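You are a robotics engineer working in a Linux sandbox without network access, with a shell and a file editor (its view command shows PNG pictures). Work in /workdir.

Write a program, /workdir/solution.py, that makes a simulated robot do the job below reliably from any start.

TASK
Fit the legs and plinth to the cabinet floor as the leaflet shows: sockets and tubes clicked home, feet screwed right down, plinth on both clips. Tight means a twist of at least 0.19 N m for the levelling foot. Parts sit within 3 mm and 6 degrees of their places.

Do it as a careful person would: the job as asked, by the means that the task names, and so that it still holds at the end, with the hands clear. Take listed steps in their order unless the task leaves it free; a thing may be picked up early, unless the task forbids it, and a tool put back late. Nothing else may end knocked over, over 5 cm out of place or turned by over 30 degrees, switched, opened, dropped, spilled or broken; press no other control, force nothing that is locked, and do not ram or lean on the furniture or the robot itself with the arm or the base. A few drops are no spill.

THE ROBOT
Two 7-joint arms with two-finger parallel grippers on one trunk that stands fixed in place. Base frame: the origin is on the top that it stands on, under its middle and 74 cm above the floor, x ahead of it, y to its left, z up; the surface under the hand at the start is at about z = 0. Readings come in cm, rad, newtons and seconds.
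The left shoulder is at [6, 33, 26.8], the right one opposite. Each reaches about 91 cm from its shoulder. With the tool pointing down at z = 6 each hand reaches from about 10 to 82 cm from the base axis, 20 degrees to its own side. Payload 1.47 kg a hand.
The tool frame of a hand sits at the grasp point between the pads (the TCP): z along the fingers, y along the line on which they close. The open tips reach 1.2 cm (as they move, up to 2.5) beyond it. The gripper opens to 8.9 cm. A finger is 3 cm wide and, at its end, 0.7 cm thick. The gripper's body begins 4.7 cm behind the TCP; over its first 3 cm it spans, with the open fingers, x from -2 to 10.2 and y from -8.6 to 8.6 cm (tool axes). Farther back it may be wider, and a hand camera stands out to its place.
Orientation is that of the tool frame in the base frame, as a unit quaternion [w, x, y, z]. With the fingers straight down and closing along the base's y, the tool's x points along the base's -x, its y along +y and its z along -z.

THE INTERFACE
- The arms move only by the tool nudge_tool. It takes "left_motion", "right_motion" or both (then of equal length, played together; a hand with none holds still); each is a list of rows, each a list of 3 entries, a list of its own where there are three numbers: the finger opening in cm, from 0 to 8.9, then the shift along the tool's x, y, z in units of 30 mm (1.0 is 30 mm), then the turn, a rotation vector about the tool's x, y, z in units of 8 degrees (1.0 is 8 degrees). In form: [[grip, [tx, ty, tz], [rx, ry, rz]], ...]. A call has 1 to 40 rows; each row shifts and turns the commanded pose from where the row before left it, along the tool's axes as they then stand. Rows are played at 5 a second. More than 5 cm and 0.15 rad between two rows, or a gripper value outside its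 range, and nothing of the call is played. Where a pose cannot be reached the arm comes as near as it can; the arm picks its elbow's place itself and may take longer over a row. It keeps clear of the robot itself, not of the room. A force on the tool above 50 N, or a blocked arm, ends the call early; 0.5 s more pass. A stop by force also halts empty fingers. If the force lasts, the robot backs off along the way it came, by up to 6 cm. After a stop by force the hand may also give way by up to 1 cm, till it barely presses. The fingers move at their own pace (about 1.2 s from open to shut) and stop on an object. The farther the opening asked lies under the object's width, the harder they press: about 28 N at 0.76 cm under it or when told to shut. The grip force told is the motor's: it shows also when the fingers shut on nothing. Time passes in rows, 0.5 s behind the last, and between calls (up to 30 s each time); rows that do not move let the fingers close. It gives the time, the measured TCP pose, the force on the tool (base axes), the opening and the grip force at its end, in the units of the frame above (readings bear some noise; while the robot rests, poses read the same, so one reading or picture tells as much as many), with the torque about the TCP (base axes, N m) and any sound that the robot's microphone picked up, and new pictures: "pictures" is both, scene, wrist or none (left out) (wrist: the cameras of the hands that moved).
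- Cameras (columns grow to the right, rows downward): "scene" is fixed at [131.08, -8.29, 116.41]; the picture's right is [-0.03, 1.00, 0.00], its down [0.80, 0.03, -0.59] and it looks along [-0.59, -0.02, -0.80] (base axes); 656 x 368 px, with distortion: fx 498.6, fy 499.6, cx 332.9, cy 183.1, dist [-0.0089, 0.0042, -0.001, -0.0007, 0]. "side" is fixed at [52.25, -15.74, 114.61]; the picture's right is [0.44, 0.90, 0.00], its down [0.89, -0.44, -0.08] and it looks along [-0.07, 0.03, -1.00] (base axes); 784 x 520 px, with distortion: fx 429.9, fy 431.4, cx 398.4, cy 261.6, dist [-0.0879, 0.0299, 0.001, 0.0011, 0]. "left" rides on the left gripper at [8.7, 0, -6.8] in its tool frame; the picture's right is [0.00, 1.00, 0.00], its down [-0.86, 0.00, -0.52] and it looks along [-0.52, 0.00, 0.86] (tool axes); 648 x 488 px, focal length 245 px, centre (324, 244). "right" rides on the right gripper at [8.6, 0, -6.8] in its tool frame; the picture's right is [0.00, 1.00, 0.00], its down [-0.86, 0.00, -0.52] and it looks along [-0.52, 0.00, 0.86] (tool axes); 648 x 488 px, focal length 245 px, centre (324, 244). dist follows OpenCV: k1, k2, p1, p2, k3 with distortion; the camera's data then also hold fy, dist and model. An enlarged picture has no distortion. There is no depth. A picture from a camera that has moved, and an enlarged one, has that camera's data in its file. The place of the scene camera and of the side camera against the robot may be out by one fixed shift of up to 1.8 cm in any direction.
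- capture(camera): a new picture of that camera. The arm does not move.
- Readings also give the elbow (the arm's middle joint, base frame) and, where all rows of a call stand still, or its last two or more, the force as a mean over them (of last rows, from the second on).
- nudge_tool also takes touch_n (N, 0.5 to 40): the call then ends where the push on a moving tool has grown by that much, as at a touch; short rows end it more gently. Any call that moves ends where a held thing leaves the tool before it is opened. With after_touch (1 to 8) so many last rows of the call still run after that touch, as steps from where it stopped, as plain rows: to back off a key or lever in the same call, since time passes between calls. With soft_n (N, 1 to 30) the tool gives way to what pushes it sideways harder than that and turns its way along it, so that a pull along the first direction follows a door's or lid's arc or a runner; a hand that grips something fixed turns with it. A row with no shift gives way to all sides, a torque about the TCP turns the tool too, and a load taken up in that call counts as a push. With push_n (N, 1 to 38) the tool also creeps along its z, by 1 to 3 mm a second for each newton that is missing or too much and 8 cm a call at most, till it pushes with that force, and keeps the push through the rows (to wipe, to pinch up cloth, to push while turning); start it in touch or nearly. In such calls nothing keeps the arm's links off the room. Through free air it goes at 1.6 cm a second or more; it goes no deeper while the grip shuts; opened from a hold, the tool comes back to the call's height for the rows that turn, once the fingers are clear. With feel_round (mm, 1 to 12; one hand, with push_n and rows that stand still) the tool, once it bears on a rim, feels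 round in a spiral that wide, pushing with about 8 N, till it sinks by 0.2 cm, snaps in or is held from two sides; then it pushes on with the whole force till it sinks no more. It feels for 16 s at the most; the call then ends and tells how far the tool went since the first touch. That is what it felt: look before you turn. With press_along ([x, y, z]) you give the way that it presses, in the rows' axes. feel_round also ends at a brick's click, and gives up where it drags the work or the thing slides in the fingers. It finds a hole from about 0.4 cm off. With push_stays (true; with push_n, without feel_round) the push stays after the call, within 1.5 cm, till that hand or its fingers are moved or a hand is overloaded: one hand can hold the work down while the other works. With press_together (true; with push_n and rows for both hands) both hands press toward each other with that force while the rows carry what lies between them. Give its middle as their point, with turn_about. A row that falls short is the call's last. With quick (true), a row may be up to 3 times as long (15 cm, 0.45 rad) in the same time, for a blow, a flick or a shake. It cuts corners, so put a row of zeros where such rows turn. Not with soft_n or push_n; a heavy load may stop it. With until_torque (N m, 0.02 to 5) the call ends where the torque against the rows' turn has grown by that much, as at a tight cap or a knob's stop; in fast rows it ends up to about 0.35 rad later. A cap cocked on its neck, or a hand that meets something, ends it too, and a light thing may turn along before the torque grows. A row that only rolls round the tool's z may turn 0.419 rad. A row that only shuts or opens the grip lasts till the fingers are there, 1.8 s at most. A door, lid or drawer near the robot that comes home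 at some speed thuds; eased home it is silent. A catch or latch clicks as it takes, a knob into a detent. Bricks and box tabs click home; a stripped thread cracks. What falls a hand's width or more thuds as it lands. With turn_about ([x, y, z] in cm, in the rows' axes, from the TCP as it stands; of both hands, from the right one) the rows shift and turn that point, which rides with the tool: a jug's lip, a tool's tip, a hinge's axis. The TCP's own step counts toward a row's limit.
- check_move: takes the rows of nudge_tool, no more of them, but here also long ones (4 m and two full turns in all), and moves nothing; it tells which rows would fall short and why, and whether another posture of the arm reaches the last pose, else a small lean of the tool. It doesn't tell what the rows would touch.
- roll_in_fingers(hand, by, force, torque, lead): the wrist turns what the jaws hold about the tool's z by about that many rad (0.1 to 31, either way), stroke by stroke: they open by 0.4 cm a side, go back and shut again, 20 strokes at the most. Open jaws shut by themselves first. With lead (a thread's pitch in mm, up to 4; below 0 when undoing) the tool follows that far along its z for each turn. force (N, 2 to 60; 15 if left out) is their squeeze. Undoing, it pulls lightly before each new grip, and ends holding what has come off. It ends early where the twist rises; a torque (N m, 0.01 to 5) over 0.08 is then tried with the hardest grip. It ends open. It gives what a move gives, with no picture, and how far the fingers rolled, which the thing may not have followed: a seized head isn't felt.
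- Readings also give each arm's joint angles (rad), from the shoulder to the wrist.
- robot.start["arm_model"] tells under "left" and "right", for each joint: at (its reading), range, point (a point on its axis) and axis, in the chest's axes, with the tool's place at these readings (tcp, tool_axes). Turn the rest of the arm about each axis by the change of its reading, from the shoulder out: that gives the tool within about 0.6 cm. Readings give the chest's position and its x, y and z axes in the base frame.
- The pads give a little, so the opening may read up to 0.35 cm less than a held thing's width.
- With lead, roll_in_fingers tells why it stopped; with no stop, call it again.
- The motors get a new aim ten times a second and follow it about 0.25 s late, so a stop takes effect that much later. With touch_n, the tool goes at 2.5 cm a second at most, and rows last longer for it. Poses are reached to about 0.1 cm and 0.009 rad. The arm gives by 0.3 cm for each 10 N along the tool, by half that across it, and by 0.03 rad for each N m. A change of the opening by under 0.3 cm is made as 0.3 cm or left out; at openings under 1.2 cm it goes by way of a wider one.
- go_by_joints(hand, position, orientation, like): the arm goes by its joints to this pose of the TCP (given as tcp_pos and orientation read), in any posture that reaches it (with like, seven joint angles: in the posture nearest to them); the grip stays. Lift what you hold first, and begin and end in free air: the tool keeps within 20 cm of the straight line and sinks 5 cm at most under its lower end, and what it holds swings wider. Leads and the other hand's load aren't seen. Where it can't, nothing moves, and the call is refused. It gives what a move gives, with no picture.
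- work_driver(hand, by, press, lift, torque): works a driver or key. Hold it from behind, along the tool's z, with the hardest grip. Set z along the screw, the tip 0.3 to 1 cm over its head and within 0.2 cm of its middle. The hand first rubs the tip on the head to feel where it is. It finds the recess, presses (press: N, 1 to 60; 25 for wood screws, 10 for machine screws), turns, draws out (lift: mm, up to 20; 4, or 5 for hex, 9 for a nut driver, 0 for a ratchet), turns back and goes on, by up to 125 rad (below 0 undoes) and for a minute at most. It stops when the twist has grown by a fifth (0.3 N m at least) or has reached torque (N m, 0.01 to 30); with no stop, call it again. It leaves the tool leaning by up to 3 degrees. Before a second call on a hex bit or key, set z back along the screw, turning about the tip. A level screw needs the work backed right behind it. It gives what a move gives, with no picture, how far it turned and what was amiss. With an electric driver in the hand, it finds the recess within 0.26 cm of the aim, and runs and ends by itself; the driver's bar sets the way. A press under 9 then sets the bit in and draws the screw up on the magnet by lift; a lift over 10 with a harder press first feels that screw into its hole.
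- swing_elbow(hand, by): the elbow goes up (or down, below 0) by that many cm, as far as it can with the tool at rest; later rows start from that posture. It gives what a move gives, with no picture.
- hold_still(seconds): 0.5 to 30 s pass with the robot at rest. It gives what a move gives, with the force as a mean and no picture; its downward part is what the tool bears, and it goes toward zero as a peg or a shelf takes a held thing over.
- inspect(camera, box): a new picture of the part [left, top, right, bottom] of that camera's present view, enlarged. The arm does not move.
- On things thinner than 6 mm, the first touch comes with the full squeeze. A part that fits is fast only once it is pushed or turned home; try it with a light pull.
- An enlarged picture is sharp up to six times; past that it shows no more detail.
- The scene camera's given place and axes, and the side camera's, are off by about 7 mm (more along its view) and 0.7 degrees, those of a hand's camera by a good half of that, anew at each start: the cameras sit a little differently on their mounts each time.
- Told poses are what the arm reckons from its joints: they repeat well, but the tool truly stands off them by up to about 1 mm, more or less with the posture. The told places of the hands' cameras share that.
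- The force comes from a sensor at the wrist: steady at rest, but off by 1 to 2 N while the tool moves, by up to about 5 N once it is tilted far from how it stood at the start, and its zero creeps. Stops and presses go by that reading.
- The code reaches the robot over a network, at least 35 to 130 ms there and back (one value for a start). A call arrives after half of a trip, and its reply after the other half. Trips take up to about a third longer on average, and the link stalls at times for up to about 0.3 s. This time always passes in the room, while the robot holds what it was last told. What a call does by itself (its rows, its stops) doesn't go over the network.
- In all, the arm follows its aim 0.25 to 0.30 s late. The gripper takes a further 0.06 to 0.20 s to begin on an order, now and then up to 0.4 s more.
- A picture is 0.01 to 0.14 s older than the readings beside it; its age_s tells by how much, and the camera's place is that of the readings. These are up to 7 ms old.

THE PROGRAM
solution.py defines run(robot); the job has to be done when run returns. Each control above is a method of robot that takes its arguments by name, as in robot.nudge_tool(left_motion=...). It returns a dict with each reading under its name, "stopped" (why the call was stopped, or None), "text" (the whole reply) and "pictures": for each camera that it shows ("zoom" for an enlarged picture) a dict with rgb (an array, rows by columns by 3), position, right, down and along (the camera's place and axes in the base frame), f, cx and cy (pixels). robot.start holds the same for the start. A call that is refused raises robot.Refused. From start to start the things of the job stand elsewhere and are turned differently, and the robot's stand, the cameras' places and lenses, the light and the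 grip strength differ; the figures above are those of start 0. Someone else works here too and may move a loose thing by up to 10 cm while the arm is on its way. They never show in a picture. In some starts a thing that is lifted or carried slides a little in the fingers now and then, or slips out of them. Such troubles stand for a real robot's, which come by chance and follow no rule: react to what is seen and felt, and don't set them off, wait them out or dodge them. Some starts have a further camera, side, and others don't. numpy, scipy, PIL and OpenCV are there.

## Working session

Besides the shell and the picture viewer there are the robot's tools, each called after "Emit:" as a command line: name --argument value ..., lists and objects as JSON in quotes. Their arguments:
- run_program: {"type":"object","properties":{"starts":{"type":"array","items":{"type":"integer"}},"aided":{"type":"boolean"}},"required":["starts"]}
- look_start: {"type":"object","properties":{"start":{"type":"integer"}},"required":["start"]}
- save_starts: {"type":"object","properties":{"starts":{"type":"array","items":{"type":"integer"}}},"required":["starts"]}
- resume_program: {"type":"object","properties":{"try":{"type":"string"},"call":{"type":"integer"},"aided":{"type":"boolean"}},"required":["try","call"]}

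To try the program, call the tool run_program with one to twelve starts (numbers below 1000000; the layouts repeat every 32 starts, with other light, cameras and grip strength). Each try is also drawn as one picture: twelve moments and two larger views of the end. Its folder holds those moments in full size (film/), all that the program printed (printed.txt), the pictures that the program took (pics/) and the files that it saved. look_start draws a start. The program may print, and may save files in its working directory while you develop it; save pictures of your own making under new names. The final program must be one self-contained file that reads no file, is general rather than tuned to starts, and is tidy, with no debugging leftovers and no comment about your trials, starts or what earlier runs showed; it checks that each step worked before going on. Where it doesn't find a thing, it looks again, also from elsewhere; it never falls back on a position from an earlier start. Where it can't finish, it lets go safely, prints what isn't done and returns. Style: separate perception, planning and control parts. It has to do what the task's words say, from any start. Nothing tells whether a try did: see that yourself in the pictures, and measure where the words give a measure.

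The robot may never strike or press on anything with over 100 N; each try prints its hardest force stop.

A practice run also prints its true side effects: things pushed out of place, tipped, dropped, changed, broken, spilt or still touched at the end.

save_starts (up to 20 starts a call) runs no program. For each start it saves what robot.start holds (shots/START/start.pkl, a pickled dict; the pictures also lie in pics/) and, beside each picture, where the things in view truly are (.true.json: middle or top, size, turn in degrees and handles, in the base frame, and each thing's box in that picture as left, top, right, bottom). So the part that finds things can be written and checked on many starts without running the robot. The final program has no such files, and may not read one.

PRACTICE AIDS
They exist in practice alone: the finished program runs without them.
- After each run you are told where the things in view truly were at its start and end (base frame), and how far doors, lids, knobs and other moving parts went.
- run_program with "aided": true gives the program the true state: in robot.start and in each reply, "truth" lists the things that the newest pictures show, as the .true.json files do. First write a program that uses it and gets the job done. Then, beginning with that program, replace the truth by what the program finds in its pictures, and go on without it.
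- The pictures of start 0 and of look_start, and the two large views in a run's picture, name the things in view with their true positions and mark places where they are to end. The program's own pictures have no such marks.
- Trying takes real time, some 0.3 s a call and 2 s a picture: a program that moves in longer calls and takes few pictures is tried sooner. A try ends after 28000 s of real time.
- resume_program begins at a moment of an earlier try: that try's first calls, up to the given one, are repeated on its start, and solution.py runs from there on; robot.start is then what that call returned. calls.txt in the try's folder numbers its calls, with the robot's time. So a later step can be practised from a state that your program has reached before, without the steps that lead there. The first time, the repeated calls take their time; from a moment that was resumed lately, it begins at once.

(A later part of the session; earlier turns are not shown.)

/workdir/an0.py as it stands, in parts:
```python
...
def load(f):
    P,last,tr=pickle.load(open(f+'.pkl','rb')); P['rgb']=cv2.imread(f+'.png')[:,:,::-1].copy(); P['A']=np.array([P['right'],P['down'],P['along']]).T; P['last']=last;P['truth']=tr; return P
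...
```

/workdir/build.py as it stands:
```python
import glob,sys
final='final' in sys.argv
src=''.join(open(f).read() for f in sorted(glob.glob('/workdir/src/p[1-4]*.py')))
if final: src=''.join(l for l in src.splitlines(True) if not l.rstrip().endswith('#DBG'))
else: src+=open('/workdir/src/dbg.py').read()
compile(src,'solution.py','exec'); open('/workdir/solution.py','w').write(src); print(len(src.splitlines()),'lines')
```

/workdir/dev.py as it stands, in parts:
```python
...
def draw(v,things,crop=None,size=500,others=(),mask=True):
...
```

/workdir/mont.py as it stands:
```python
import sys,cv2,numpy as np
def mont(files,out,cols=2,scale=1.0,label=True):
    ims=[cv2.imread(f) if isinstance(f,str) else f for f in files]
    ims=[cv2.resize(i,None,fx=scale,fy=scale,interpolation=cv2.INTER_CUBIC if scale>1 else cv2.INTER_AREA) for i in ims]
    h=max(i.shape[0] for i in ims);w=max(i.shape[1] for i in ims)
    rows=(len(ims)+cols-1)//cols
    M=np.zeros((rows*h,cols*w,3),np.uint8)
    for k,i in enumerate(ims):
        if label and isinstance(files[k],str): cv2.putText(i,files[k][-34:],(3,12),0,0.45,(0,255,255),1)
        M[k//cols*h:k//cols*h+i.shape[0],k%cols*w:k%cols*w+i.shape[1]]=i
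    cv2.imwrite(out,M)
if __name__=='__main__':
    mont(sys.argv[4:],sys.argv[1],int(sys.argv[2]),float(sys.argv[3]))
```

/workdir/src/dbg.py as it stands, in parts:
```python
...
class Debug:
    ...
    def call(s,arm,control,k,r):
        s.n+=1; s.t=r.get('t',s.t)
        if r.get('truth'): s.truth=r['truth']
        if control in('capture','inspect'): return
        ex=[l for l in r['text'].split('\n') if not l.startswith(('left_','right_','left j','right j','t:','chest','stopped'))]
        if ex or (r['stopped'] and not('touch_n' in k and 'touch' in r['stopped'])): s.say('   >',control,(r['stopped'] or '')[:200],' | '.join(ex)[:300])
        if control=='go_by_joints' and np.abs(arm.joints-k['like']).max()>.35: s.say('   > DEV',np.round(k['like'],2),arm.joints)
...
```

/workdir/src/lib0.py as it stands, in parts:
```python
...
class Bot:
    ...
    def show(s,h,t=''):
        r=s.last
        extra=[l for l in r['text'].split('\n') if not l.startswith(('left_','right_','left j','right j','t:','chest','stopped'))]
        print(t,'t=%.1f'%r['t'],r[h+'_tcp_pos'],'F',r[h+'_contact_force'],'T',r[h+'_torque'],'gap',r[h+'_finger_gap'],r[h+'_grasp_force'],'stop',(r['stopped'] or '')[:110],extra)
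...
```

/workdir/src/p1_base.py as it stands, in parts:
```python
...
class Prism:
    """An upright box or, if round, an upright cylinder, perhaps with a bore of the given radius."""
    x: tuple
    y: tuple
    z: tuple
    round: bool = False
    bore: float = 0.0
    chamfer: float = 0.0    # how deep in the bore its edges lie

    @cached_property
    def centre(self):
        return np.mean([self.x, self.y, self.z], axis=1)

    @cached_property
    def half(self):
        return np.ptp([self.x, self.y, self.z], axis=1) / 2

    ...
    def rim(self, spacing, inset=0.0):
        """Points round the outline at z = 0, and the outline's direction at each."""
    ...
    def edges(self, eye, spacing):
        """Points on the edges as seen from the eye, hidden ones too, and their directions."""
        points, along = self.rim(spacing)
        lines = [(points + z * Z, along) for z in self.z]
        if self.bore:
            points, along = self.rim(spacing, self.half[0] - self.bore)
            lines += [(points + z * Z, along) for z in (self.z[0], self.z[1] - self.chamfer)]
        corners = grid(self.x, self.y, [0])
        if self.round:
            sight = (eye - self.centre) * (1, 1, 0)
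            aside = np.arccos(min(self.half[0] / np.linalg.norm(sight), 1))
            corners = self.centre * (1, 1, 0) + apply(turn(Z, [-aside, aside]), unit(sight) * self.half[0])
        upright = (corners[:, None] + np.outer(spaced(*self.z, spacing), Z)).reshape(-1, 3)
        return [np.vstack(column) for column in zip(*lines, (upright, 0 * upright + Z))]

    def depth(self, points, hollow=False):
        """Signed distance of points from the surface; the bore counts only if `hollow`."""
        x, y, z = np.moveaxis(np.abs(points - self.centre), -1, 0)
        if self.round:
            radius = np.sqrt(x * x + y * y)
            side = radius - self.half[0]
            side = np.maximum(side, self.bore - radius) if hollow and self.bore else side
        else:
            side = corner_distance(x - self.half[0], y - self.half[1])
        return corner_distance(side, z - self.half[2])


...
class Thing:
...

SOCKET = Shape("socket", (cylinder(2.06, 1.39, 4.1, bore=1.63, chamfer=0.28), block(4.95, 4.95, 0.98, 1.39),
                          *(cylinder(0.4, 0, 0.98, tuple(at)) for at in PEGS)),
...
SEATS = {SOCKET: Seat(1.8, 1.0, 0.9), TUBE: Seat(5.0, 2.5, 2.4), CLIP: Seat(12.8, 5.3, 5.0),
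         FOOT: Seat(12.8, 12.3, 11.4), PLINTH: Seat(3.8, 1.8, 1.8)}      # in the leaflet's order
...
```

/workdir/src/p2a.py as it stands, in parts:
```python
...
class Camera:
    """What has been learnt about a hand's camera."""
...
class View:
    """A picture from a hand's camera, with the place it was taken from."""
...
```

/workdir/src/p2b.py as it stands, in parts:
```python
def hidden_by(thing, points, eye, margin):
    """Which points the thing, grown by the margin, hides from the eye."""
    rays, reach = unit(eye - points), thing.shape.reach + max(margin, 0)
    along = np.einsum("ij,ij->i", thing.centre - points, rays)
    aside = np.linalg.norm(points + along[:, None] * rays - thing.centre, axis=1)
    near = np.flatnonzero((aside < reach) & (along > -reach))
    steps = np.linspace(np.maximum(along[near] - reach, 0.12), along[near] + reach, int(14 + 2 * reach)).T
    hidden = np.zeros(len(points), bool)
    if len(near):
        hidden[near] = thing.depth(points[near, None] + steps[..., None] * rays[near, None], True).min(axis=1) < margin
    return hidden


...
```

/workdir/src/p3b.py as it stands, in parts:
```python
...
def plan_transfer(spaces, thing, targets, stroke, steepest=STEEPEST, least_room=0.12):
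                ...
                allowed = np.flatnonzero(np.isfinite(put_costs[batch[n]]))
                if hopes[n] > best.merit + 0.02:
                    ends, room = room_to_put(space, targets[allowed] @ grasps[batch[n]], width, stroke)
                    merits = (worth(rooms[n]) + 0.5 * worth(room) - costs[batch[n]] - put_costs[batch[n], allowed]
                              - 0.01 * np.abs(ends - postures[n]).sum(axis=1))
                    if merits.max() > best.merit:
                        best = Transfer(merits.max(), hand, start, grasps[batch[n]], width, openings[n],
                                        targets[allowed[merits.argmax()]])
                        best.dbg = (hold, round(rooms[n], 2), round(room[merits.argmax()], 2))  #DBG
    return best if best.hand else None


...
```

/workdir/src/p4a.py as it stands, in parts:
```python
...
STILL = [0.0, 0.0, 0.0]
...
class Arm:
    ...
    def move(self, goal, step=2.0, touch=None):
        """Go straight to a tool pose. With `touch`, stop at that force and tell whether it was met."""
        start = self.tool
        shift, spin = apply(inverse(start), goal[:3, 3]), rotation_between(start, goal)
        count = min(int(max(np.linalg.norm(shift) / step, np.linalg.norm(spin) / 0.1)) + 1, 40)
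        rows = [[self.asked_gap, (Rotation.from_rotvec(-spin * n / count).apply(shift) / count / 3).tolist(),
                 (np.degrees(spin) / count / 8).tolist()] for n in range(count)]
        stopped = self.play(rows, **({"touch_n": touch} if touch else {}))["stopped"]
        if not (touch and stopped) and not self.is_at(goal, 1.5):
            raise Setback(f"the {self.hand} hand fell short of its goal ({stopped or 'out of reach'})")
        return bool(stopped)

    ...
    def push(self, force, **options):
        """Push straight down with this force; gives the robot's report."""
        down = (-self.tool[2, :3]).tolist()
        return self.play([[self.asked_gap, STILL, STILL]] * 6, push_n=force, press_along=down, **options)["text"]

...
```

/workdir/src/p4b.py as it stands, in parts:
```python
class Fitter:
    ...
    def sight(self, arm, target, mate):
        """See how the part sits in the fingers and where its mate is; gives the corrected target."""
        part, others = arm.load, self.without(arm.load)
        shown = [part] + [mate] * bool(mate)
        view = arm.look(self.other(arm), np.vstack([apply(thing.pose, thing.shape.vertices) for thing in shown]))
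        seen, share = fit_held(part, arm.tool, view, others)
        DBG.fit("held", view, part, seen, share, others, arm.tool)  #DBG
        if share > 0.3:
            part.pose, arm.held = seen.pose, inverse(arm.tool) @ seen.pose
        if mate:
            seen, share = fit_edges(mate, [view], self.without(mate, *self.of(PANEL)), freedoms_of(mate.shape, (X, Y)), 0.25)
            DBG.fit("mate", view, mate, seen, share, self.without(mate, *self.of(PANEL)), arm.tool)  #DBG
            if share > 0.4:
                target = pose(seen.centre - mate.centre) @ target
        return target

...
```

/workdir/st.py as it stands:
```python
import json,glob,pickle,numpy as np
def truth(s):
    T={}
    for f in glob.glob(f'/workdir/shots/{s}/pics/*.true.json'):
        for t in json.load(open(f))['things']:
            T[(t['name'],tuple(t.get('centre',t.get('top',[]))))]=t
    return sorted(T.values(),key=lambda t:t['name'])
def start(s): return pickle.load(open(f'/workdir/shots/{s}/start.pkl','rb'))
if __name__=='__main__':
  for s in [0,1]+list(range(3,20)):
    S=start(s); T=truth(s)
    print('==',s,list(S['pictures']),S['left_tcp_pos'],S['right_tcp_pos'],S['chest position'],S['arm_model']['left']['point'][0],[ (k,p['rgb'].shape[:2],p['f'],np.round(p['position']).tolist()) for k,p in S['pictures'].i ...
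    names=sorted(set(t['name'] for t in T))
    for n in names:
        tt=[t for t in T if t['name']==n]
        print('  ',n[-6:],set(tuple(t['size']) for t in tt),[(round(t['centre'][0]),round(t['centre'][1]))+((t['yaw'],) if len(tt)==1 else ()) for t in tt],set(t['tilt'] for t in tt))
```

Emit:
run_program --starts '[0,1,13]' --aided true

```text
start 0: the program ran to its end; ended at 182 s after 105 calls; force stops 0; side effects: none; picture: runs/009_start0/film.png
truly, at the start (base frame, cm): plinth clip middle [31.6, 12.2, 1.9], turned 56.0 degrees; plinth clip middle [6.9, 20.8, 1.9], turned 22.0 degrees; plinth board middle [69.3, -40.3, 7.5], turned 45.0 degrees; leg socket middle [25.5, 8.0, 2.1], turned 120.0 degrees; leg tube middle [62.4, -15.9, 1.5], turned -58.0 degrees; levelling foot middle [55.1, -37.9, 2.5], turned -31.0 degrees; leg socket middle [22.2, 16.4, 2.1], turned 148.0 degrees; leg tube middle [78.2, -23.3, 1.5], turned 26.0 degrees; levelling foot middle [43.2, -41.1, 2.5], turned -39.0 degrees; leg socket middle [15.4, -4.1, 2.1], turned -165.0 degrees; leg tube middle [60.2, -22.5, 1.5], turned -3.0 degrees; levelling foot middle [33.4, -39.0, 2.5], turned -162.0 degrees; leg socket middle [10.0, 8.7, 2.1], turned -42.0 degrees; leg tube middle [67.9, -29.9, 1.5], turned 29.0 degrees; levelling foot middle [80.7, -41.4, 2.5], turned -132.0 degrees; cabinet floor panel middle [40.4, -11.2, 0.9], turned 135.0 degrees
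truly, at the end (base frame, cm): plinth clip middle [31.6, 12.2, 1.9], turned 56.0 degrees; plinth clip middle [6.9, 20.8, 1.9], turned 22.0 degrees; plinth board middle [69.3, -40.3, 7.5], turned 45.0 degrees; leg socket middle [25.5, 8.0, 2.1], turned 120.0 degrees; leg tube middle [62.4, -15.9, 1.5], turned -58.0 degrees; levelling foot middle [55.1, -37.9, 2.5], turned -31.0 degrees; leg socket middle [53.8, -11.9, 3.0], turned 135.0 degrees; leg tube middle [78.2, -23.3, 1.5], turned 26.0 degrees; levelling foot middle [43.2, -41.1, 2.5], turned -39.0 degrees; leg socket middle [15.4, -4.1, 2.1], turned -165.0 degrees; leg tube middle [60.2, -22.5, 1.5], turned -3.0 degrees; levelling foot middle [33.4, -39.0, 2.5], turned -162.0 degrees; leg socket middle [10.0, 8.7, 2.1], turned -42.0 degrees; leg tube middle [67.9, -29.9, 1.5], turned 29.0 degrees; levelling foot middle [80.7, -41.4, 2.5], turned -132.0 degrees; cabinet leaflet middle [26.1, -53.7, 13.3], turned 135.0 degrees
Trying again: the right hand fell short of its goal (stopped in row 2 (right hand): the held thing left the tool; the commanded pose is now the measured one).
Trying again: the right hand fell short of its goal (stopped in row 2 (right hand): the held thing left the tool; the commanded pose is now the measured one).
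Trying again: the right hand fell short of its goal (stopped in row 2 (right hand): the held thing left the tool; the commanded pose is now the measured one).
Trying again: the right hand fell short of its goal (out of reach).
Trying again: the right hand fell short of its goal (stopped in row 2 (right hand): the held thing left the tool; the commanded pose is now the measured one).
Giving up: the right hand fell short of its goal (stopped in row 2 (right hand): the held thing left the tool; the commanded pose is now the measured one).

start 1: the program ran to its end; ended at 179 s after 104 calls; force stops 0; side effects: none; picture: runs/009_start1/film.png
truly, at the start (base frame, cm): plinth clip middle [33.0, 15.0, 1.9], turned 40.0 degrees; plinth clip middle [22.2, 31.1, 1.9], turned -130.0 degrees; plinth board middle [72.8, -36.7, 7.5], turned 45.0 degrees; leg socket middle [26.6, 7.9, 2.1], turned -121.0 degrees; leg tube middle [71.2, -16.6, 5.2], turned 112.0 degrees; levelling foot middle [64.0, -33.1, 2.5], turned -17.0 degrees; leg socket middle [25.7, 22.0, 2.1], turned 78.0 degrees; leg tube middle [79.1, -20.7, 1.5], turned 60.0 degrees; levelling foot middle [40.7, -32.9, 2.5], turned -19.0 degrees; leg socket middle [22.2, 0.2, 2.1], turned -97.0 degrees; leg tube middle [60.7, -19.7, 1.5], turned 21.0 degrees; levelling foot middle [51.9, -27.7, 2.5], turned -60.0 degrees; leg socket middle [15.4, 8.8, 2.1], turned 72.0 degrees; leg tube middle [69.1, -23.4, 5.2], turned 144.0 degrees; levelling foot middle [54.9, -40.9, 2.5], turned 118.0 degrees; cabinet floor panel middle [44.0, -7.6, 0.9], turned 135.0 degrees
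truly, at the end (base frame, cm): plinth clip middle [33.0, 15.0, 1.9], turned 40.0 degrees; plinth clip middle [22.2, 31.1, 1.9], turned -130.0 degrees; plinth board middle [72.8, -36.7, 7.5], turned 45.0 degrees; leg socket middle [26.6, 7.9, 2.1], turned -121.0 degrees; leg tube middle [71.2, -16.6, 5.2], turned 112.0 degrees; levelling foot middle [64.0, -33.1, 2.5], turned -17.0 degrees; leg socket middle [25.7, 22.0, 2.1], turned 78.0 degrees; leg tube middle [79.1, -20.7, 1.5], turned 60.0 degrees; levelling foot middle [40.7, -32.9, 2.5], turned -19.0 degrees; leg socket middle [57.3, -8.3, 3.0], turned -45.0 degrees; leg tube middle [60.7, -19.7, 1.5], turned 21.0 degrees; levelling foot middle [51.9, -27.7, 2.5], turned -60.0 degrees; leg socket middle [15.4, 8.8, 2.1], turned 72.0 degrees; leg tube middle [69.1, -23.4, 5.2], turned 144.0 degrees; levelling foot middle [54.9, -40.9, 2.5], turned 118.0 degrees; cabinet leaflet middle [33.0, -54.9, 13.3], turned 145.0 degrees
Trying again: the left hand fell short of its goal (stopped in row 2 (left hand): the held thing left the tool; the commanded pose is now the measured one).
Trying again: the left hand fell short of its goal (out of reach).
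Trying again: the left hand fell short of its goal (stopped in row 2 (left hand): the held thing left the tool; the commanded pose is now the measured one).
Trying again: the left hand fell short of its goal (out of reach).
Trying again: the left hand fell short of its goal (stopped in row 2 (left hand): the held thing left the tool; the commanded pose is now the measured one).
Giving up: the left hand fell short of its goal (stopped in row 2 (left hand): the held thing left the tool; the commanded pose is now the measured one).

start 13: the program ran to its end; ended at 190 s after 105 calls; force stops 0; side effects: none; picture: runs/009_start13/film.png
truly, at the start (base frame, cm): plinth clip middle [31.2, 12.6, 1.9], turned 46.0 degrees; plinth clip middle [23.0, 26.5, 1.9], turned 34.0 degrees; plinth board middle [69.3, -40.3, 7.5], turned 45.0 degrees; leg socket middle [24.3, 8.3, 2.1], turned 16.0 degrees; leg tube middle [66.7, -20.8, 1.5], turned 68.0 degrees; levelling foot middle [63.1, -55.3, 2.5], turned 45.0 degrees; leg socket middle [18.2, 20.9, 2.1], turned 133.0 degrees; leg tube middle [73.2, -24.8, 1.5], turned 5.0 degrees; levelling foot middle [55.2, -35.0, 2.5], turned 112.0 degrees; leg socket middle [15.6, -2.0, 2.1], turned 26.0 degrees; leg tube middle [61.1, -24.0, 1.5], turned 86.0 degrees; levelling foot middle [33.8, -31.0, 2.5], turned -146.0 degrees; leg socket middle [11.9, 9.4, 2.1], turned 38.0 degrees; leg tube middle [69.7, -30.8, 1.5], turned 14.0 degrees; levelling foot middle [40.1, -44.8, 2.5], turned -67.0 degrees; cabinet floor panel middle [40.4, -11.2, 0.9], turned 135.0 degrees
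truly, at the end (base frame, cm): plinth clip middle [31.2, 12.6, 1.9], turned 46.0 degrees; plinth clip middle [23.0, 26.5, 1.9], turned 34.0 degrees; plinth board middle [69.3, -40.3, 7.5], turned 45.0 degrees; leg socket middle [24.3, 8.3, 2.1], turned 16.0 degrees; leg tube middle [66.7, -20.8, 1.5], turned 68.0 degrees; levelling foot middle [63.1, -55.3, 2.5], turned 45.0 degrees; leg socket middle [18.2, 20.9, 2.1], turned 133.0 degrees; leg tube middle [73.2, -24.8, 1.5], turned 5.0 degrees; levelling foot middle [55.2, -35.0, 2.5], turned 112.0 degrees; leg socket middle [53.7, -11.9, 3.0], turned -45.0 degrees; leg tube middle [61.1, -24.0, 1.5], turned 86.0 degrees; levelling foot middle [33.8, -31.0, 2.5], turned -146.0 degrees; leg socket middle [11.9, 9.4, 2.1], turned 38.0 degrees; leg tube middle [69.7, -30.8, 1.5], turned 14.0 degrees; levelling foot middle [40.1, -44.8, 2.5], turned -67.0 degrees; cabinet leaflet middle [27.6, -58.0, 13.3], turned 145.0 degrees
Trying again: the right hand fell short of its goal (stopped in row 2 (right hand): the held thing left the tool; the commanded pose is now the measured one).
Trying again: the right hand fell short of its goal (stopped in row 2 (right hand): the held thing left the tool; the commanded pose is now the measured one).
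Trying again: the right hand fell short of its goal (out of reach).
Trying again: the right hand fell short of its goal (stopped in row 2 (right hand): the held thing left the tool; the commanded pose is now the measured one).
Trying again: the right hand fell short of its goal (stopped in row 2 (right hand): the held thing left the tool; the commanded pose is now the measured one).
Giving up: the right hand fell short of its goal (out of reach).
```

```bash
cd /workdir && for s in 0 1 13; do head -19 runs/009_start$s/dbg.txt | cut -c1-170; done; sed -n 66,84p runs/009_start0/calls.txt | cut -c1-150
```

```text
17 t23 cal 8 [-0.031 -0.146  0.811] [ 0.14 -0.08  0.04] 0.0104
33 t42 cal 11 [ 0.004 -0.162  0.808] [ 0.11 -0.13  0.05] 0.0107
46 t56 cal 8 [-0.301 -0.365  0.611] [ 0.1   0.02 -0.29] 0.0102
52 t67 cal 9 [-0.295 -0.367  0.612] [ 0.1   0.01 -0.29] 0.0101
52 t67    found socket [15.4 -4.1  2. ] 0 0.67
52 t67    found socket [10.   8.8  2. ] 0 0.66
52 t67 world 15 missing [] views 27
52 t67 CHECKPOINT socket
52 t67 take socket [22.1 16.4  2.1] right ((0, 3.1, 1.3), np.float64(1.0), np.float64(1.1)) [0. 0.]
56 t101   pre #0 0.80 [ 0.04 -0.02  0.  ] [ 0.   0.  -0.1] true[0.01 0.07 0.05] tilt 0
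62 t109   held #1 0.69 [-0.03 -0.06 -0.04] [-0.   3.2  0.9] true[0.11 0.07 0.03] tilt 0
62 t109   mate #2 0.84 [-0.02 -0.04 -0.  ] [0. 0. 0.] 
66 t114    > nudge_tool stopped in row 7 (right hand): the force on the tool changed by as much as was asked; the commanded pose now lies on the row's line, as far along 
66 t114  enter 1.82 True
67 t117    > nudge_tool stopped in row 6 (right hand): it sank and bears again, or is held from two sides; the commanded pose is now the measured one the right tool went 
67 t117  in 1.05 [-0.3, 0.1, 1.1]
72 t123    > nudge_tool stopped in row 5 (right hand): the force on the tool changed by as much as was asked; the commanded pose now lies on the row's line, as far along 
73 t126    > nudge_tool  heard: snap
73 t126  press True -0.97 -1.3 [0.3, 1.5, 22.1] [0.11 0.21]
17 t22 cal 8 [ 0.21   0.009 -0.758] [ 0.02 -0.38  0.07] 0.0102
33 t45 cal 13 [ 0.24  -0.059 -0.77 ] [-0.09 -0.44  0.13] 0.0175
46 t58 cal 8 [-0.081 -0.311 -0.066] [ 0.28  0.06 -0.2 ] 0.0087
53 t69 cal 9 [-0.107 -0.325 -0.07 ] [ 0.26  0.09 -0.18] 0.0108
53 t69    found socket [22.2  0.2  2.1] 0 0.68
53 t69    found socket [15.4  8.8  2.1] 0 0.68
53 t69 world 15 missing [] views 28
53 t69 CHECKPOINT socket
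53 t69 take socket [22.2  0.2  2.1] left ((0, 3.1, 1.3), np.float64(1.0), np.float64(1.1)) [0. 0.]
56 t101   pre #0 0.87 [-0.    0.05  0.  ] [0.  0.  0.3] true[-0.03 -0.01  0.05] tilt 0
62 t110   held #1 0.00 [0. 0. 0.] [0. 0. 0.] true[-0.1   0.06 -0.09] tilt 0
62 t110   mate #2 1.00 [-0.    0.01  0.  ] [0. 0. 0.] 
66 t116    > nudge_tool stopped in row 11 (left hand): the force on the tool changed by as much as was asked; the commanded pose now lies on the row's line, as far along 
66 t116  enter 1.06 True
66 t116  in 1.06 [0.8, 0.3, 1.5]
71 t122    > nudge_tool stopped in row 6 (left hand): the force on the tool changed by as much as was asked; the commanded pose now lies on the row's line, as far along a
72 t124    > nudge_tool  heard: snap
72 t124  press True -0.94 -1.1 [-2.0, 3.3, 26.3] [ 0.06 -0.01]
73 t126    > nudge_tool stopped in row 2 (left hand): the held thing left the tool; the commanded pose is now the measured one 
17 t23 cal 8 [-0.251  0.041  0.149] [-0.04 -0.12  0.13] 0.0101
33 t45 cal 12 [-0.289  0.046  0.152] [-0.03 -0.07  0.12] 0.0115
46 t58 cal 8 [-0.226 -0.215 -0.143] [-0.22  0.1   0.01] 0.0115
52 t68 cal 9 [-0.195 -0.218 -0.14 ] [-0.22  0.06  0.  ] 0.0116
52 t68 world 15 missing [] views 27
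52 t68 CHECKPOINT socket
52 t68 take socket [15.6 -2.   2.1] right ((0, 3.1, 1.3), np.float64(1.0), np.float64(1.1)) [0. 0.]
56 t105   pre #0 0.84 [-0.01  0.04  0.  ] [ 0.  0. -0.] true[ 0.03 -0.06  0.05] tilt 0
62 t114   held #1 0.79 [ 0.15  0.04 -0.21] [-0.   8.  -0.4] true[ 0.18 -0.1  -0.24] tilt 0
62 t114   mate #2 1.00 [-0.03  0.06  0.  ] [0. 0. 0.] 
66 t119    > nudge_tool stopped in row 3 (right hand): the force on the tool changed by as much as was asked; the commanded pose now lies on the row's line, as far along 
66 t119  enter 2.24 True
67 t126    > nudge_tool stopped in row 6 (right hand): it sank and bears again, or is held from two sides; the commanded pose is now the measured one the right tool went 
67 t126  in 1.19 [0.0, -0.1, 0.9]
72 t133    > nudge_tool stopped in row 6 (right hand): the force on the tool changed by as much as was asked; the commanded pose now lies on the row's line, as far along 
73 t136    > nudge_tool  heard: snap
73 t136  press True -0.94 -1.25 [0.2, 0.9, 22.7] [0.06 0.06]
74 t137    > nudge_tool stopped in row 2 (right hand): the held thing left the tool; the commanded pose is now the measured one 
74 t137 Trying again: the right hand fell short of its goal (stopped in row 2 (right hand): the held thing left the tool; the commanded pose is now the measured one).
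66 114.1 s nudge_tool
67 117.2 s nudge_tool
68 118.4 s nudge_tool
69 119.4 s nudge_tool
70 120.6 s nudge_tool
71 121.5 s go_by_joints
72 123.1 s nudge_tool
73 125.6 s nudge_tool
74 126.5 s nudge_tool
75 127.3 s go_by_joints
76 129.3 s nudge_tool
77 131.6 s nudge_tool
78 134.1 s nudge_tool
79 136.5 s nudge_tool
80 137.7 s nudge_tool
81 138.5 s go_by_joints
82 140.4 s nudge_tool
83 142.9 s nudge_tool
84 145.3 s nudge_tool
```

```bash
cd /workdir && cat >> dev.py <<'E'
SH={x.name:x for x in list(globals().values()) if isinstance(x,Shape)}
class Log:
    def __init__(s,d):
        s.d=pickle.load(open(glob.glob(f'/workdir/runs/{d}/dbg.pkl')[0],'rb')); s.cams={h:Camera(**{k:c[k] for k in('told','error','white')}) for h,c in s.d['end']['cams'].items()}; s.fits=s.d['fits']; s.name=d
    def view(s,i):
        e=s.d['views'][i]; v=View(dict(e['P'],rgb=cv2.imdecode(e['jpg'],1)),s.cams[e['hand']],e['gap'],e['arms']); v.tool,v.truth,v.hand,v.call=e['tool'],e['truth'],e['hand'],e['call']; return v
    def fit(s,i):
        f=s.fits[i]; U=lambda p:Thing(SH[p[0]],p[1]); return s.view(f['view']),U(f['a']),U(f['b']),[U(o) for o in f['others']]
    def tile(s,i,size=400,full=False):
        v,a,b,O=s.fit(i); im=draw(v,[b],None if full else b,size,[o for o in O if o.shape in SEATS]); cv2.putText(im,'%s #%d %s %.2f'%(s.name[-7:],i,s.fits[i]['tag'],s.fits[i]['share']),(3,14),0,.5,(0,0,255),1); return im
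E
cat > show.py <<'E'
exec(open('/workdir/dev.py').read())
# show.py cols size run:1,2,f3,v7 ...
ims=[]; size=int(sys.argv[2])
for a in sys.argv[3:]:
    d,l=a.split(':'); L=Log(d)
    for i in l.split(','):
        im=draw(L.view(int(i[1:])),[],mask=False) if i[0]=='v' else L.tile(int(i.lstrip('f')),size,i[0]=='f'); k=size/max(im.shape); ims.append(cv2.resize(im,None,fx=k,fy=k,interpolation=cv2.INTER_AREA))
mont(ims,'/workdir/tmp/m.png',int(sys.argv[1]),1)
E
python3 show.py 3 480 009_start0:f1,0 009_start1:f1 009_start13:f1,0,f2
```

```text
(no output)
```

View /workdir/tmp/m.png

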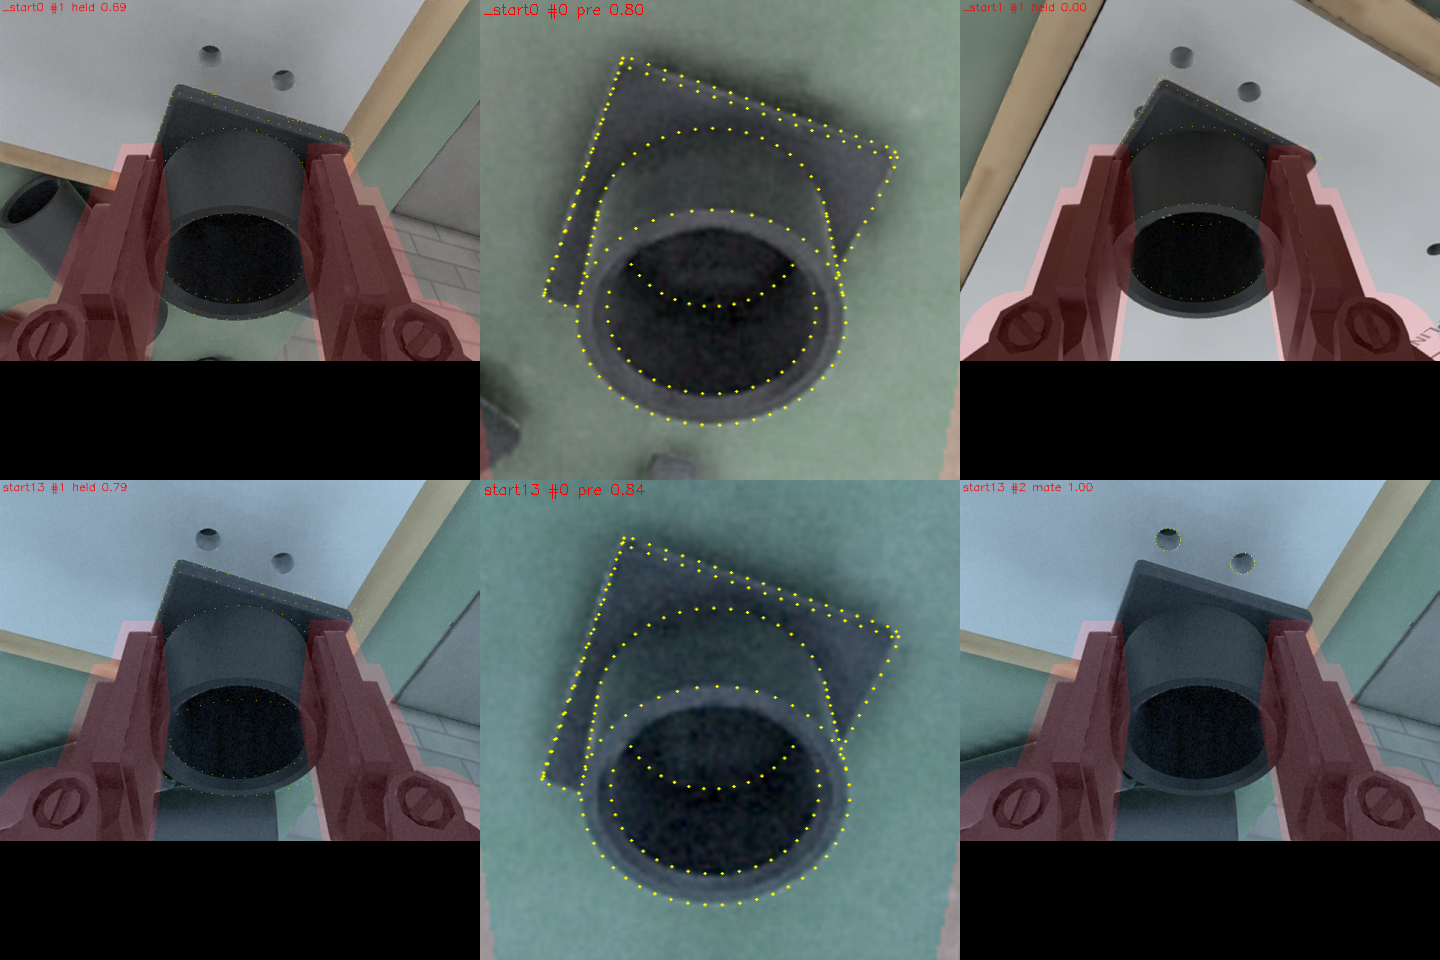

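```bash
cd /workdir && cat > ed.py <<'E'
def sub(f,*pairs):
    p='/workdir/src/'+f+'.py'; s=open(p).read()
    for a,b in zip(pairs[::2],pairs[1::2]):
        assert s.count(a)==1,(f,s.count(a),a); s=s.replace(a,b)
    open(p,'w').write(s)
def between(f,a,b,new):
    p='/workdir/src/'+f+'.py'; s=open(p).read(); assert s.count(a)==1,(f,s.count(a),a); i=s.index(a); j=s.index(b,i+1) if b else len(s)
    open(p,'w').write(s[:i]+new+s[j:])
E
python3 - <<'E'
from ed import *
sub('p1_base','''    chamfer: float = 0.0    # how deep in the bore its edges lie''','''    chamfer: float = 0.0    # by how much the bore widens at its top''',
'''            lines += [(points + z * Z, along) for z in (self.z[0], self.z[1] - self.chamfer)]
''','''            lines += [(points + z * Z, along) for z in (self.z[0], self.z[1] - self.chamfer)]
        if self.chamfer:
            points, along = self.rim(spacing, self.half[0] - self.bore - self.chamfer)
            lines += [(points + self.z[1] * Z, along)]
''',
'''            side = np.maximum(side, self.bore - radius) if hollow and self.bore else side
''','''            if hollow and self.bore:
                widening = np.clip(points[..., 2] - self.z[1] + self.chamfer, 0, self.chamfer)
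                side = np.maximum(side, self.bore + widening - radius)
''','bore=1.63, chamfer=0.28','bore=1.66, chamfer=0.18')
sub('p2b','''    near = np.flatnonzero((aside < reach) & (along > -reach))
    steps = np.linspace(np.maximum(along[near] - reach, 0.12), along[near] + reach, int(14 + 2 * reach)).T
''','''    first, last = np.maximum(along - reach, 0.12), np.minimum(along + reach, np.linalg.norm(eye - points, axis=1))
    near = np.flatnonzero((aside < reach) & (first < last))
    steps = np.linspace(first[near], last[near], int(14 + 2 * reach)).T
''')
sub('p4a','''        if not (touch and stopped) and''','''        if "left the tool" in (stopped or "") and not self.load:    # the fingertips came off a rim
            return self.move(goal, step, touch)
        if not (touch and stopped) and''','STILL, STILL]] * 6, push_n','STILL, STILL]] * 10, push_n')
sub('p4b','        if share > 0.3:\n','        if share > 1.3:\n')
sub('dbg',"'touch' in r['stopped']","'as much as was asked' in r['stopped']",
"(r['stopped'] or '')[:200],","(r['stopped'] or '').split('; the commanded')[0].split('hand): ')[-1][:200],")
sub('p3b','(hold, round(rooms[n], 2), round(room[merits.argmax()], 2))','(hold, "%.2f %.2f" % (rooms[n], room[merits.argmax()]))')
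E
python3 build.py
```

```text
1597 lines
```

Emit:
run_program --starts '[0,1,13]' --aided true

```text
start 0: the program ran to its end; ended at 197 s after 109 calls; force stops 0; side effects: none; picture: runs/010_start0/film.png
truly, at the start (base frame, cm): plinth clip middle [31.6, 12.2, 1.9], turned 56.0 degrees; plinth clip middle [6.9, 20.8, 1.9], turned 22.0 degrees; plinth board middle [69.3, -40.3, 7.5], turned 45.0 degrees; leg socket middle [25.5, 8.0, 2.1], turned 120.0 degrees; leg tube middle [62.4, -15.9, 1.5], turned -58.0 degrees; levelling foot middle [55.1, -37.9, 2.5], turned -31.0 degrees; leg socket middle [22.2, 16.4, 2.1], turned 148.0 degrees; leg tube middle [78.2, -23.3, 1.5], turned 26.0 degrees; levelling foot middle [43.2, -41.1, 2.5], turned -39.0 degrees; leg socket middle [15.4, -4.1, 2.1], turned -165.0 degrees; leg tube middle [60.2, -22.5, 1.5], turned -3.0 degrees; levelling foot middle [33.4, -39.0, 2.5], turned -162.0 degrees; leg socket middle [10.0, 8.7, 2.1], turned -42.0 degrees; leg tube middle [67.9, -29.9, 1.5], turned 29.0 degrees; levelling foot middle [80.7, -41.4, 2.5], turned -132.0 degrees; cabinet floor panel middle [40.4, -11.2, 0.9], turned 135.0 degrees
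truly, at the end (base frame, cm): plinth clip middle [31.6, 12.2, 1.9], turned 56.0 degrees; plinth clip middle [6.9, 20.8, 1.9], turned 22.0 degrees; plinth board middle [69.3, -40.3, 7.5], turned 45.0 degrees; leg socket middle [25.5, 8.0, 2.1], turned 120.0 degrees; leg tube middle [62.4, -15.9, 1.5], turned -58.0 degrees; levelling foot middle [55.1, -37.9, 2.5], turned -31.0 degrees; leg socket middle [53.7, -11.9, 3.0], turned 135.0 degrees; leg tube middle [78.2, -23.3, 1.5], turned 26.0 degrees; levelling foot middle [43.2, -41.1, 2.5], turned -39.0 degrees; leg socket middle [15.4, -4.1, 2.1], turned -165.0 degrees; leg tube middle [60.2, -22.5, 1.5], turned -3.0 degrees; levelling foot middle [33.4, -39.0, 2.5], turned -162.0 degrees; leg socket middle [10.0, 8.7, 2.1], turned -42.0 degrees; leg tube middle [67.9, -29.9, 1.5], turned 29.0 degrees; levelling foot middle [80.7, -41.4, 2.5], turned -132.0 degrees; cabinet leaflet middle [26.1, -53.7, 13.3], turned 135.0 degrees
Trying again: the right hand fell short of its goal (out of reach).
Trying again: the socket did not click.
Trying again: the socket did not click.
Trying again: the socket did not click.
Trying again: the socket did not click.
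Giving up: the socket did not click.

start 1: the program ran to its end; ended at 165 s after 100 calls; force stops 0; side effects: none; picture: runs/010_start1/film.png
truly, at the start (base frame, cm): plinth clip middle [33.0, 15.0, 1.9], turned 40.0 degrees; plinth clip middle [22.2, 31.1, 1.9], turned -130.0 degrees; plinth board middle [72.8, -36.7, 7.5], turned 45.0 degrees; leg socket middle [26.6, 7.9, 2.1], turned -121.0 degrees; leg tube middle [71.2, -16.6, 5.2], turned 112.0 degrees; levelling foot middle [64.0, -33.1, 2.5], turned -17.0 degrees; leg socket middle [25.7, 22.0, 2.1], turned 78.0 degrees; leg tube middle [79.1, -20.7, 1.5], turned 60.0 degrees; levelling foot middle [40.7, -32.9, 2.5], turned -19.0 degrees; leg socket middle [22.2, 0.2, 2.1], turned -97.0 degrees; leg tube middle [60.7, -19.7, 1.5], turned 21.0 degrees; levelling foot middle [51.9, -27.7, 2.5], turned -60.0 degrees; leg socket middle [15.4, 8.8, 2.1], turned 72.0 degrees; leg tube middle [69.1, -23.4, 5.2], turned 144.0 degrees; levelling foot middle [54.9, -40.9, 2.5], turned 118.0 degrees; cabinet floor panel middle [44.0, -7.6, 0.9], turned 135.0 degrees
truly, at the end (base frame, cm): plinth clip middle [33.0, 15.0, 1.9], turned 40.0 degrees; plinth clip middle [22.2, 31.1, 1.9], turned -130.0 degrees; plinth board middle [72.8, -36.7, 7.5], turned 45.0 degrees; leg socket middle [46.8, -18.9, 3.0], turned -135.0 degrees; leg tube middle [71.2, -16.6, 5.2], turned 112.0 degrees; levelling foot middle [64.0, -33.1, 2.5], turned -17.0 degrees; leg socket middle [25.7, 22.0, 2.1], turned 78.0 degrees; leg tube middle [79.1, -20.7, 1.5], turned 60.0 degrees; levelling foot middle [40.7, -32.9, 2.5], turned -19.0 degrees; leg socket middle [57.4, -8.3, 3.0], turned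 -45.0 degrees; leg tube middle [60.7, -19.7, 1.5], turned 21.0 degrees; levelling foot middle [51.9, -27.7, 2.5], turned -60.0 degrees; leg socket middle [15.4, 8.8, 2.1], turned 72.0 degrees; leg tube middle [69.1, -23.4, 5.2], turned 144.0 degrees; levelling foot middle [54.9, -40.9, 2.5], turned 118.0 degrees; cabinet leaflet middle [33.0, -54.9, 13.3], turned 145.0 degrees
Trying again: the left arm has no clear way.
Trying again: the left arm has no clear way.
Trying again: the left arm has no clear way.
Trying again: the left arm has no clear way.
Trying again: the left arm has no clear way.
Giving up: the left arm has no clear way.

start 13: the program ran to its end; ended at 236 s after 130 calls; force stops 0; side effects: none; picture: runs/010_start13/film.png
truly, at the start (base frame, cm): plinth clip middle [31.2, 12.6, 1.9], turned 46.0 degrees; plinth clip middle [23.0, 26.5, 1.9], turned 34.0 degrees; plinth board middle [69.3, -40.3, 7.5], turned 45.0 degrees; leg socket middle [24.3, 8.3, 2.1], turned 16.0 degrees; leg tube middle [66.7, -20.8, 1.5], turned 68.0 degrees; levelling foot middle [63.1, -55.3, 2.5], turned 45.0 degrees; leg socket middle [18.2, 20.9, 2.1], turned 133.0 degrees; leg tube middle [73.2, -24.8, 1.5], turned 5.0 degrees; levelling foot middle [55.2, -35.0, 2.5], turned 112.0 degrees; leg socket middle [15.6, -2.0, 2.1], turned 26.0 degrees; leg tube middle [61.1, -24.0, 1.5], turned 86.0 degrees; levelling foot middle [33.8, -31.0, 2.5], turned -146.0 degrees; leg socket middle [11.9, 9.4, 2.1], turned 38.0 degrees; leg tube middle [69.7, -30.8, 1.5], turned 14.0 degrees; levelling foot middle [40.1, -44.8, 2.5], turned -67.0 degrees; cabinet floor panel middle [40.4, -11.2, 0.9], turned 135.0 degrees
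truly, at the end (base frame, cm): plinth clip middle [31.2, 12.6, 1.9], turned 46.0 degrees; plinth clip middle [23.0, 26.5, 1.9], turned 34.0 degrees; plinth board middle [69.3, -40.3, 7.5], turned 45.0 degrees; leg socket middle [43.2, -22.4, 3.0], turned 45.0 degrees; leg tube middle [66.7, -20.8, 1.5], turned 68.0 degrees; levelling foot middle [63.1, -55.3, 2.5], turned 45.0 degrees; leg socket middle [18.2, 20.9, 2.1], turned 133.0 degrees; leg tube middle [73.2, -24.8, 1.5], turned 5.0 degrees; levelling foot middle [55.2, -35.0, 2.5], turned 112.0 degrees; leg socket middle [53.8, -11.8, 3.0], turned -45.0 degrees; leg tube middle [61.1, -24.0, 1.5], turned 86.0 degrees; levelling foot middle [33.8, -31.0, 2.5], turned -146.0 degrees; leg socket middle [11.9, 9.4, 2.1], turned 38.0 degrees; leg tube middle [69.7, -30.8, 1.5], turned 14.0 degrees; levelling foot middle [40.1, -44.8, 2.5], turned -67.0 degrees; cabinet leaflet middle [27.6, -58.0, 13.3], turned 145.0 degrees
Trying again: the left hand fell short of its goal (out of reach).
Trying again: the socket did not click.
Trying again: the socket did not click.
Trying again: the socket did not click.
Trying again: the left hand fell short of its goal (out of reach).
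Giving up: the socket did not click.
```

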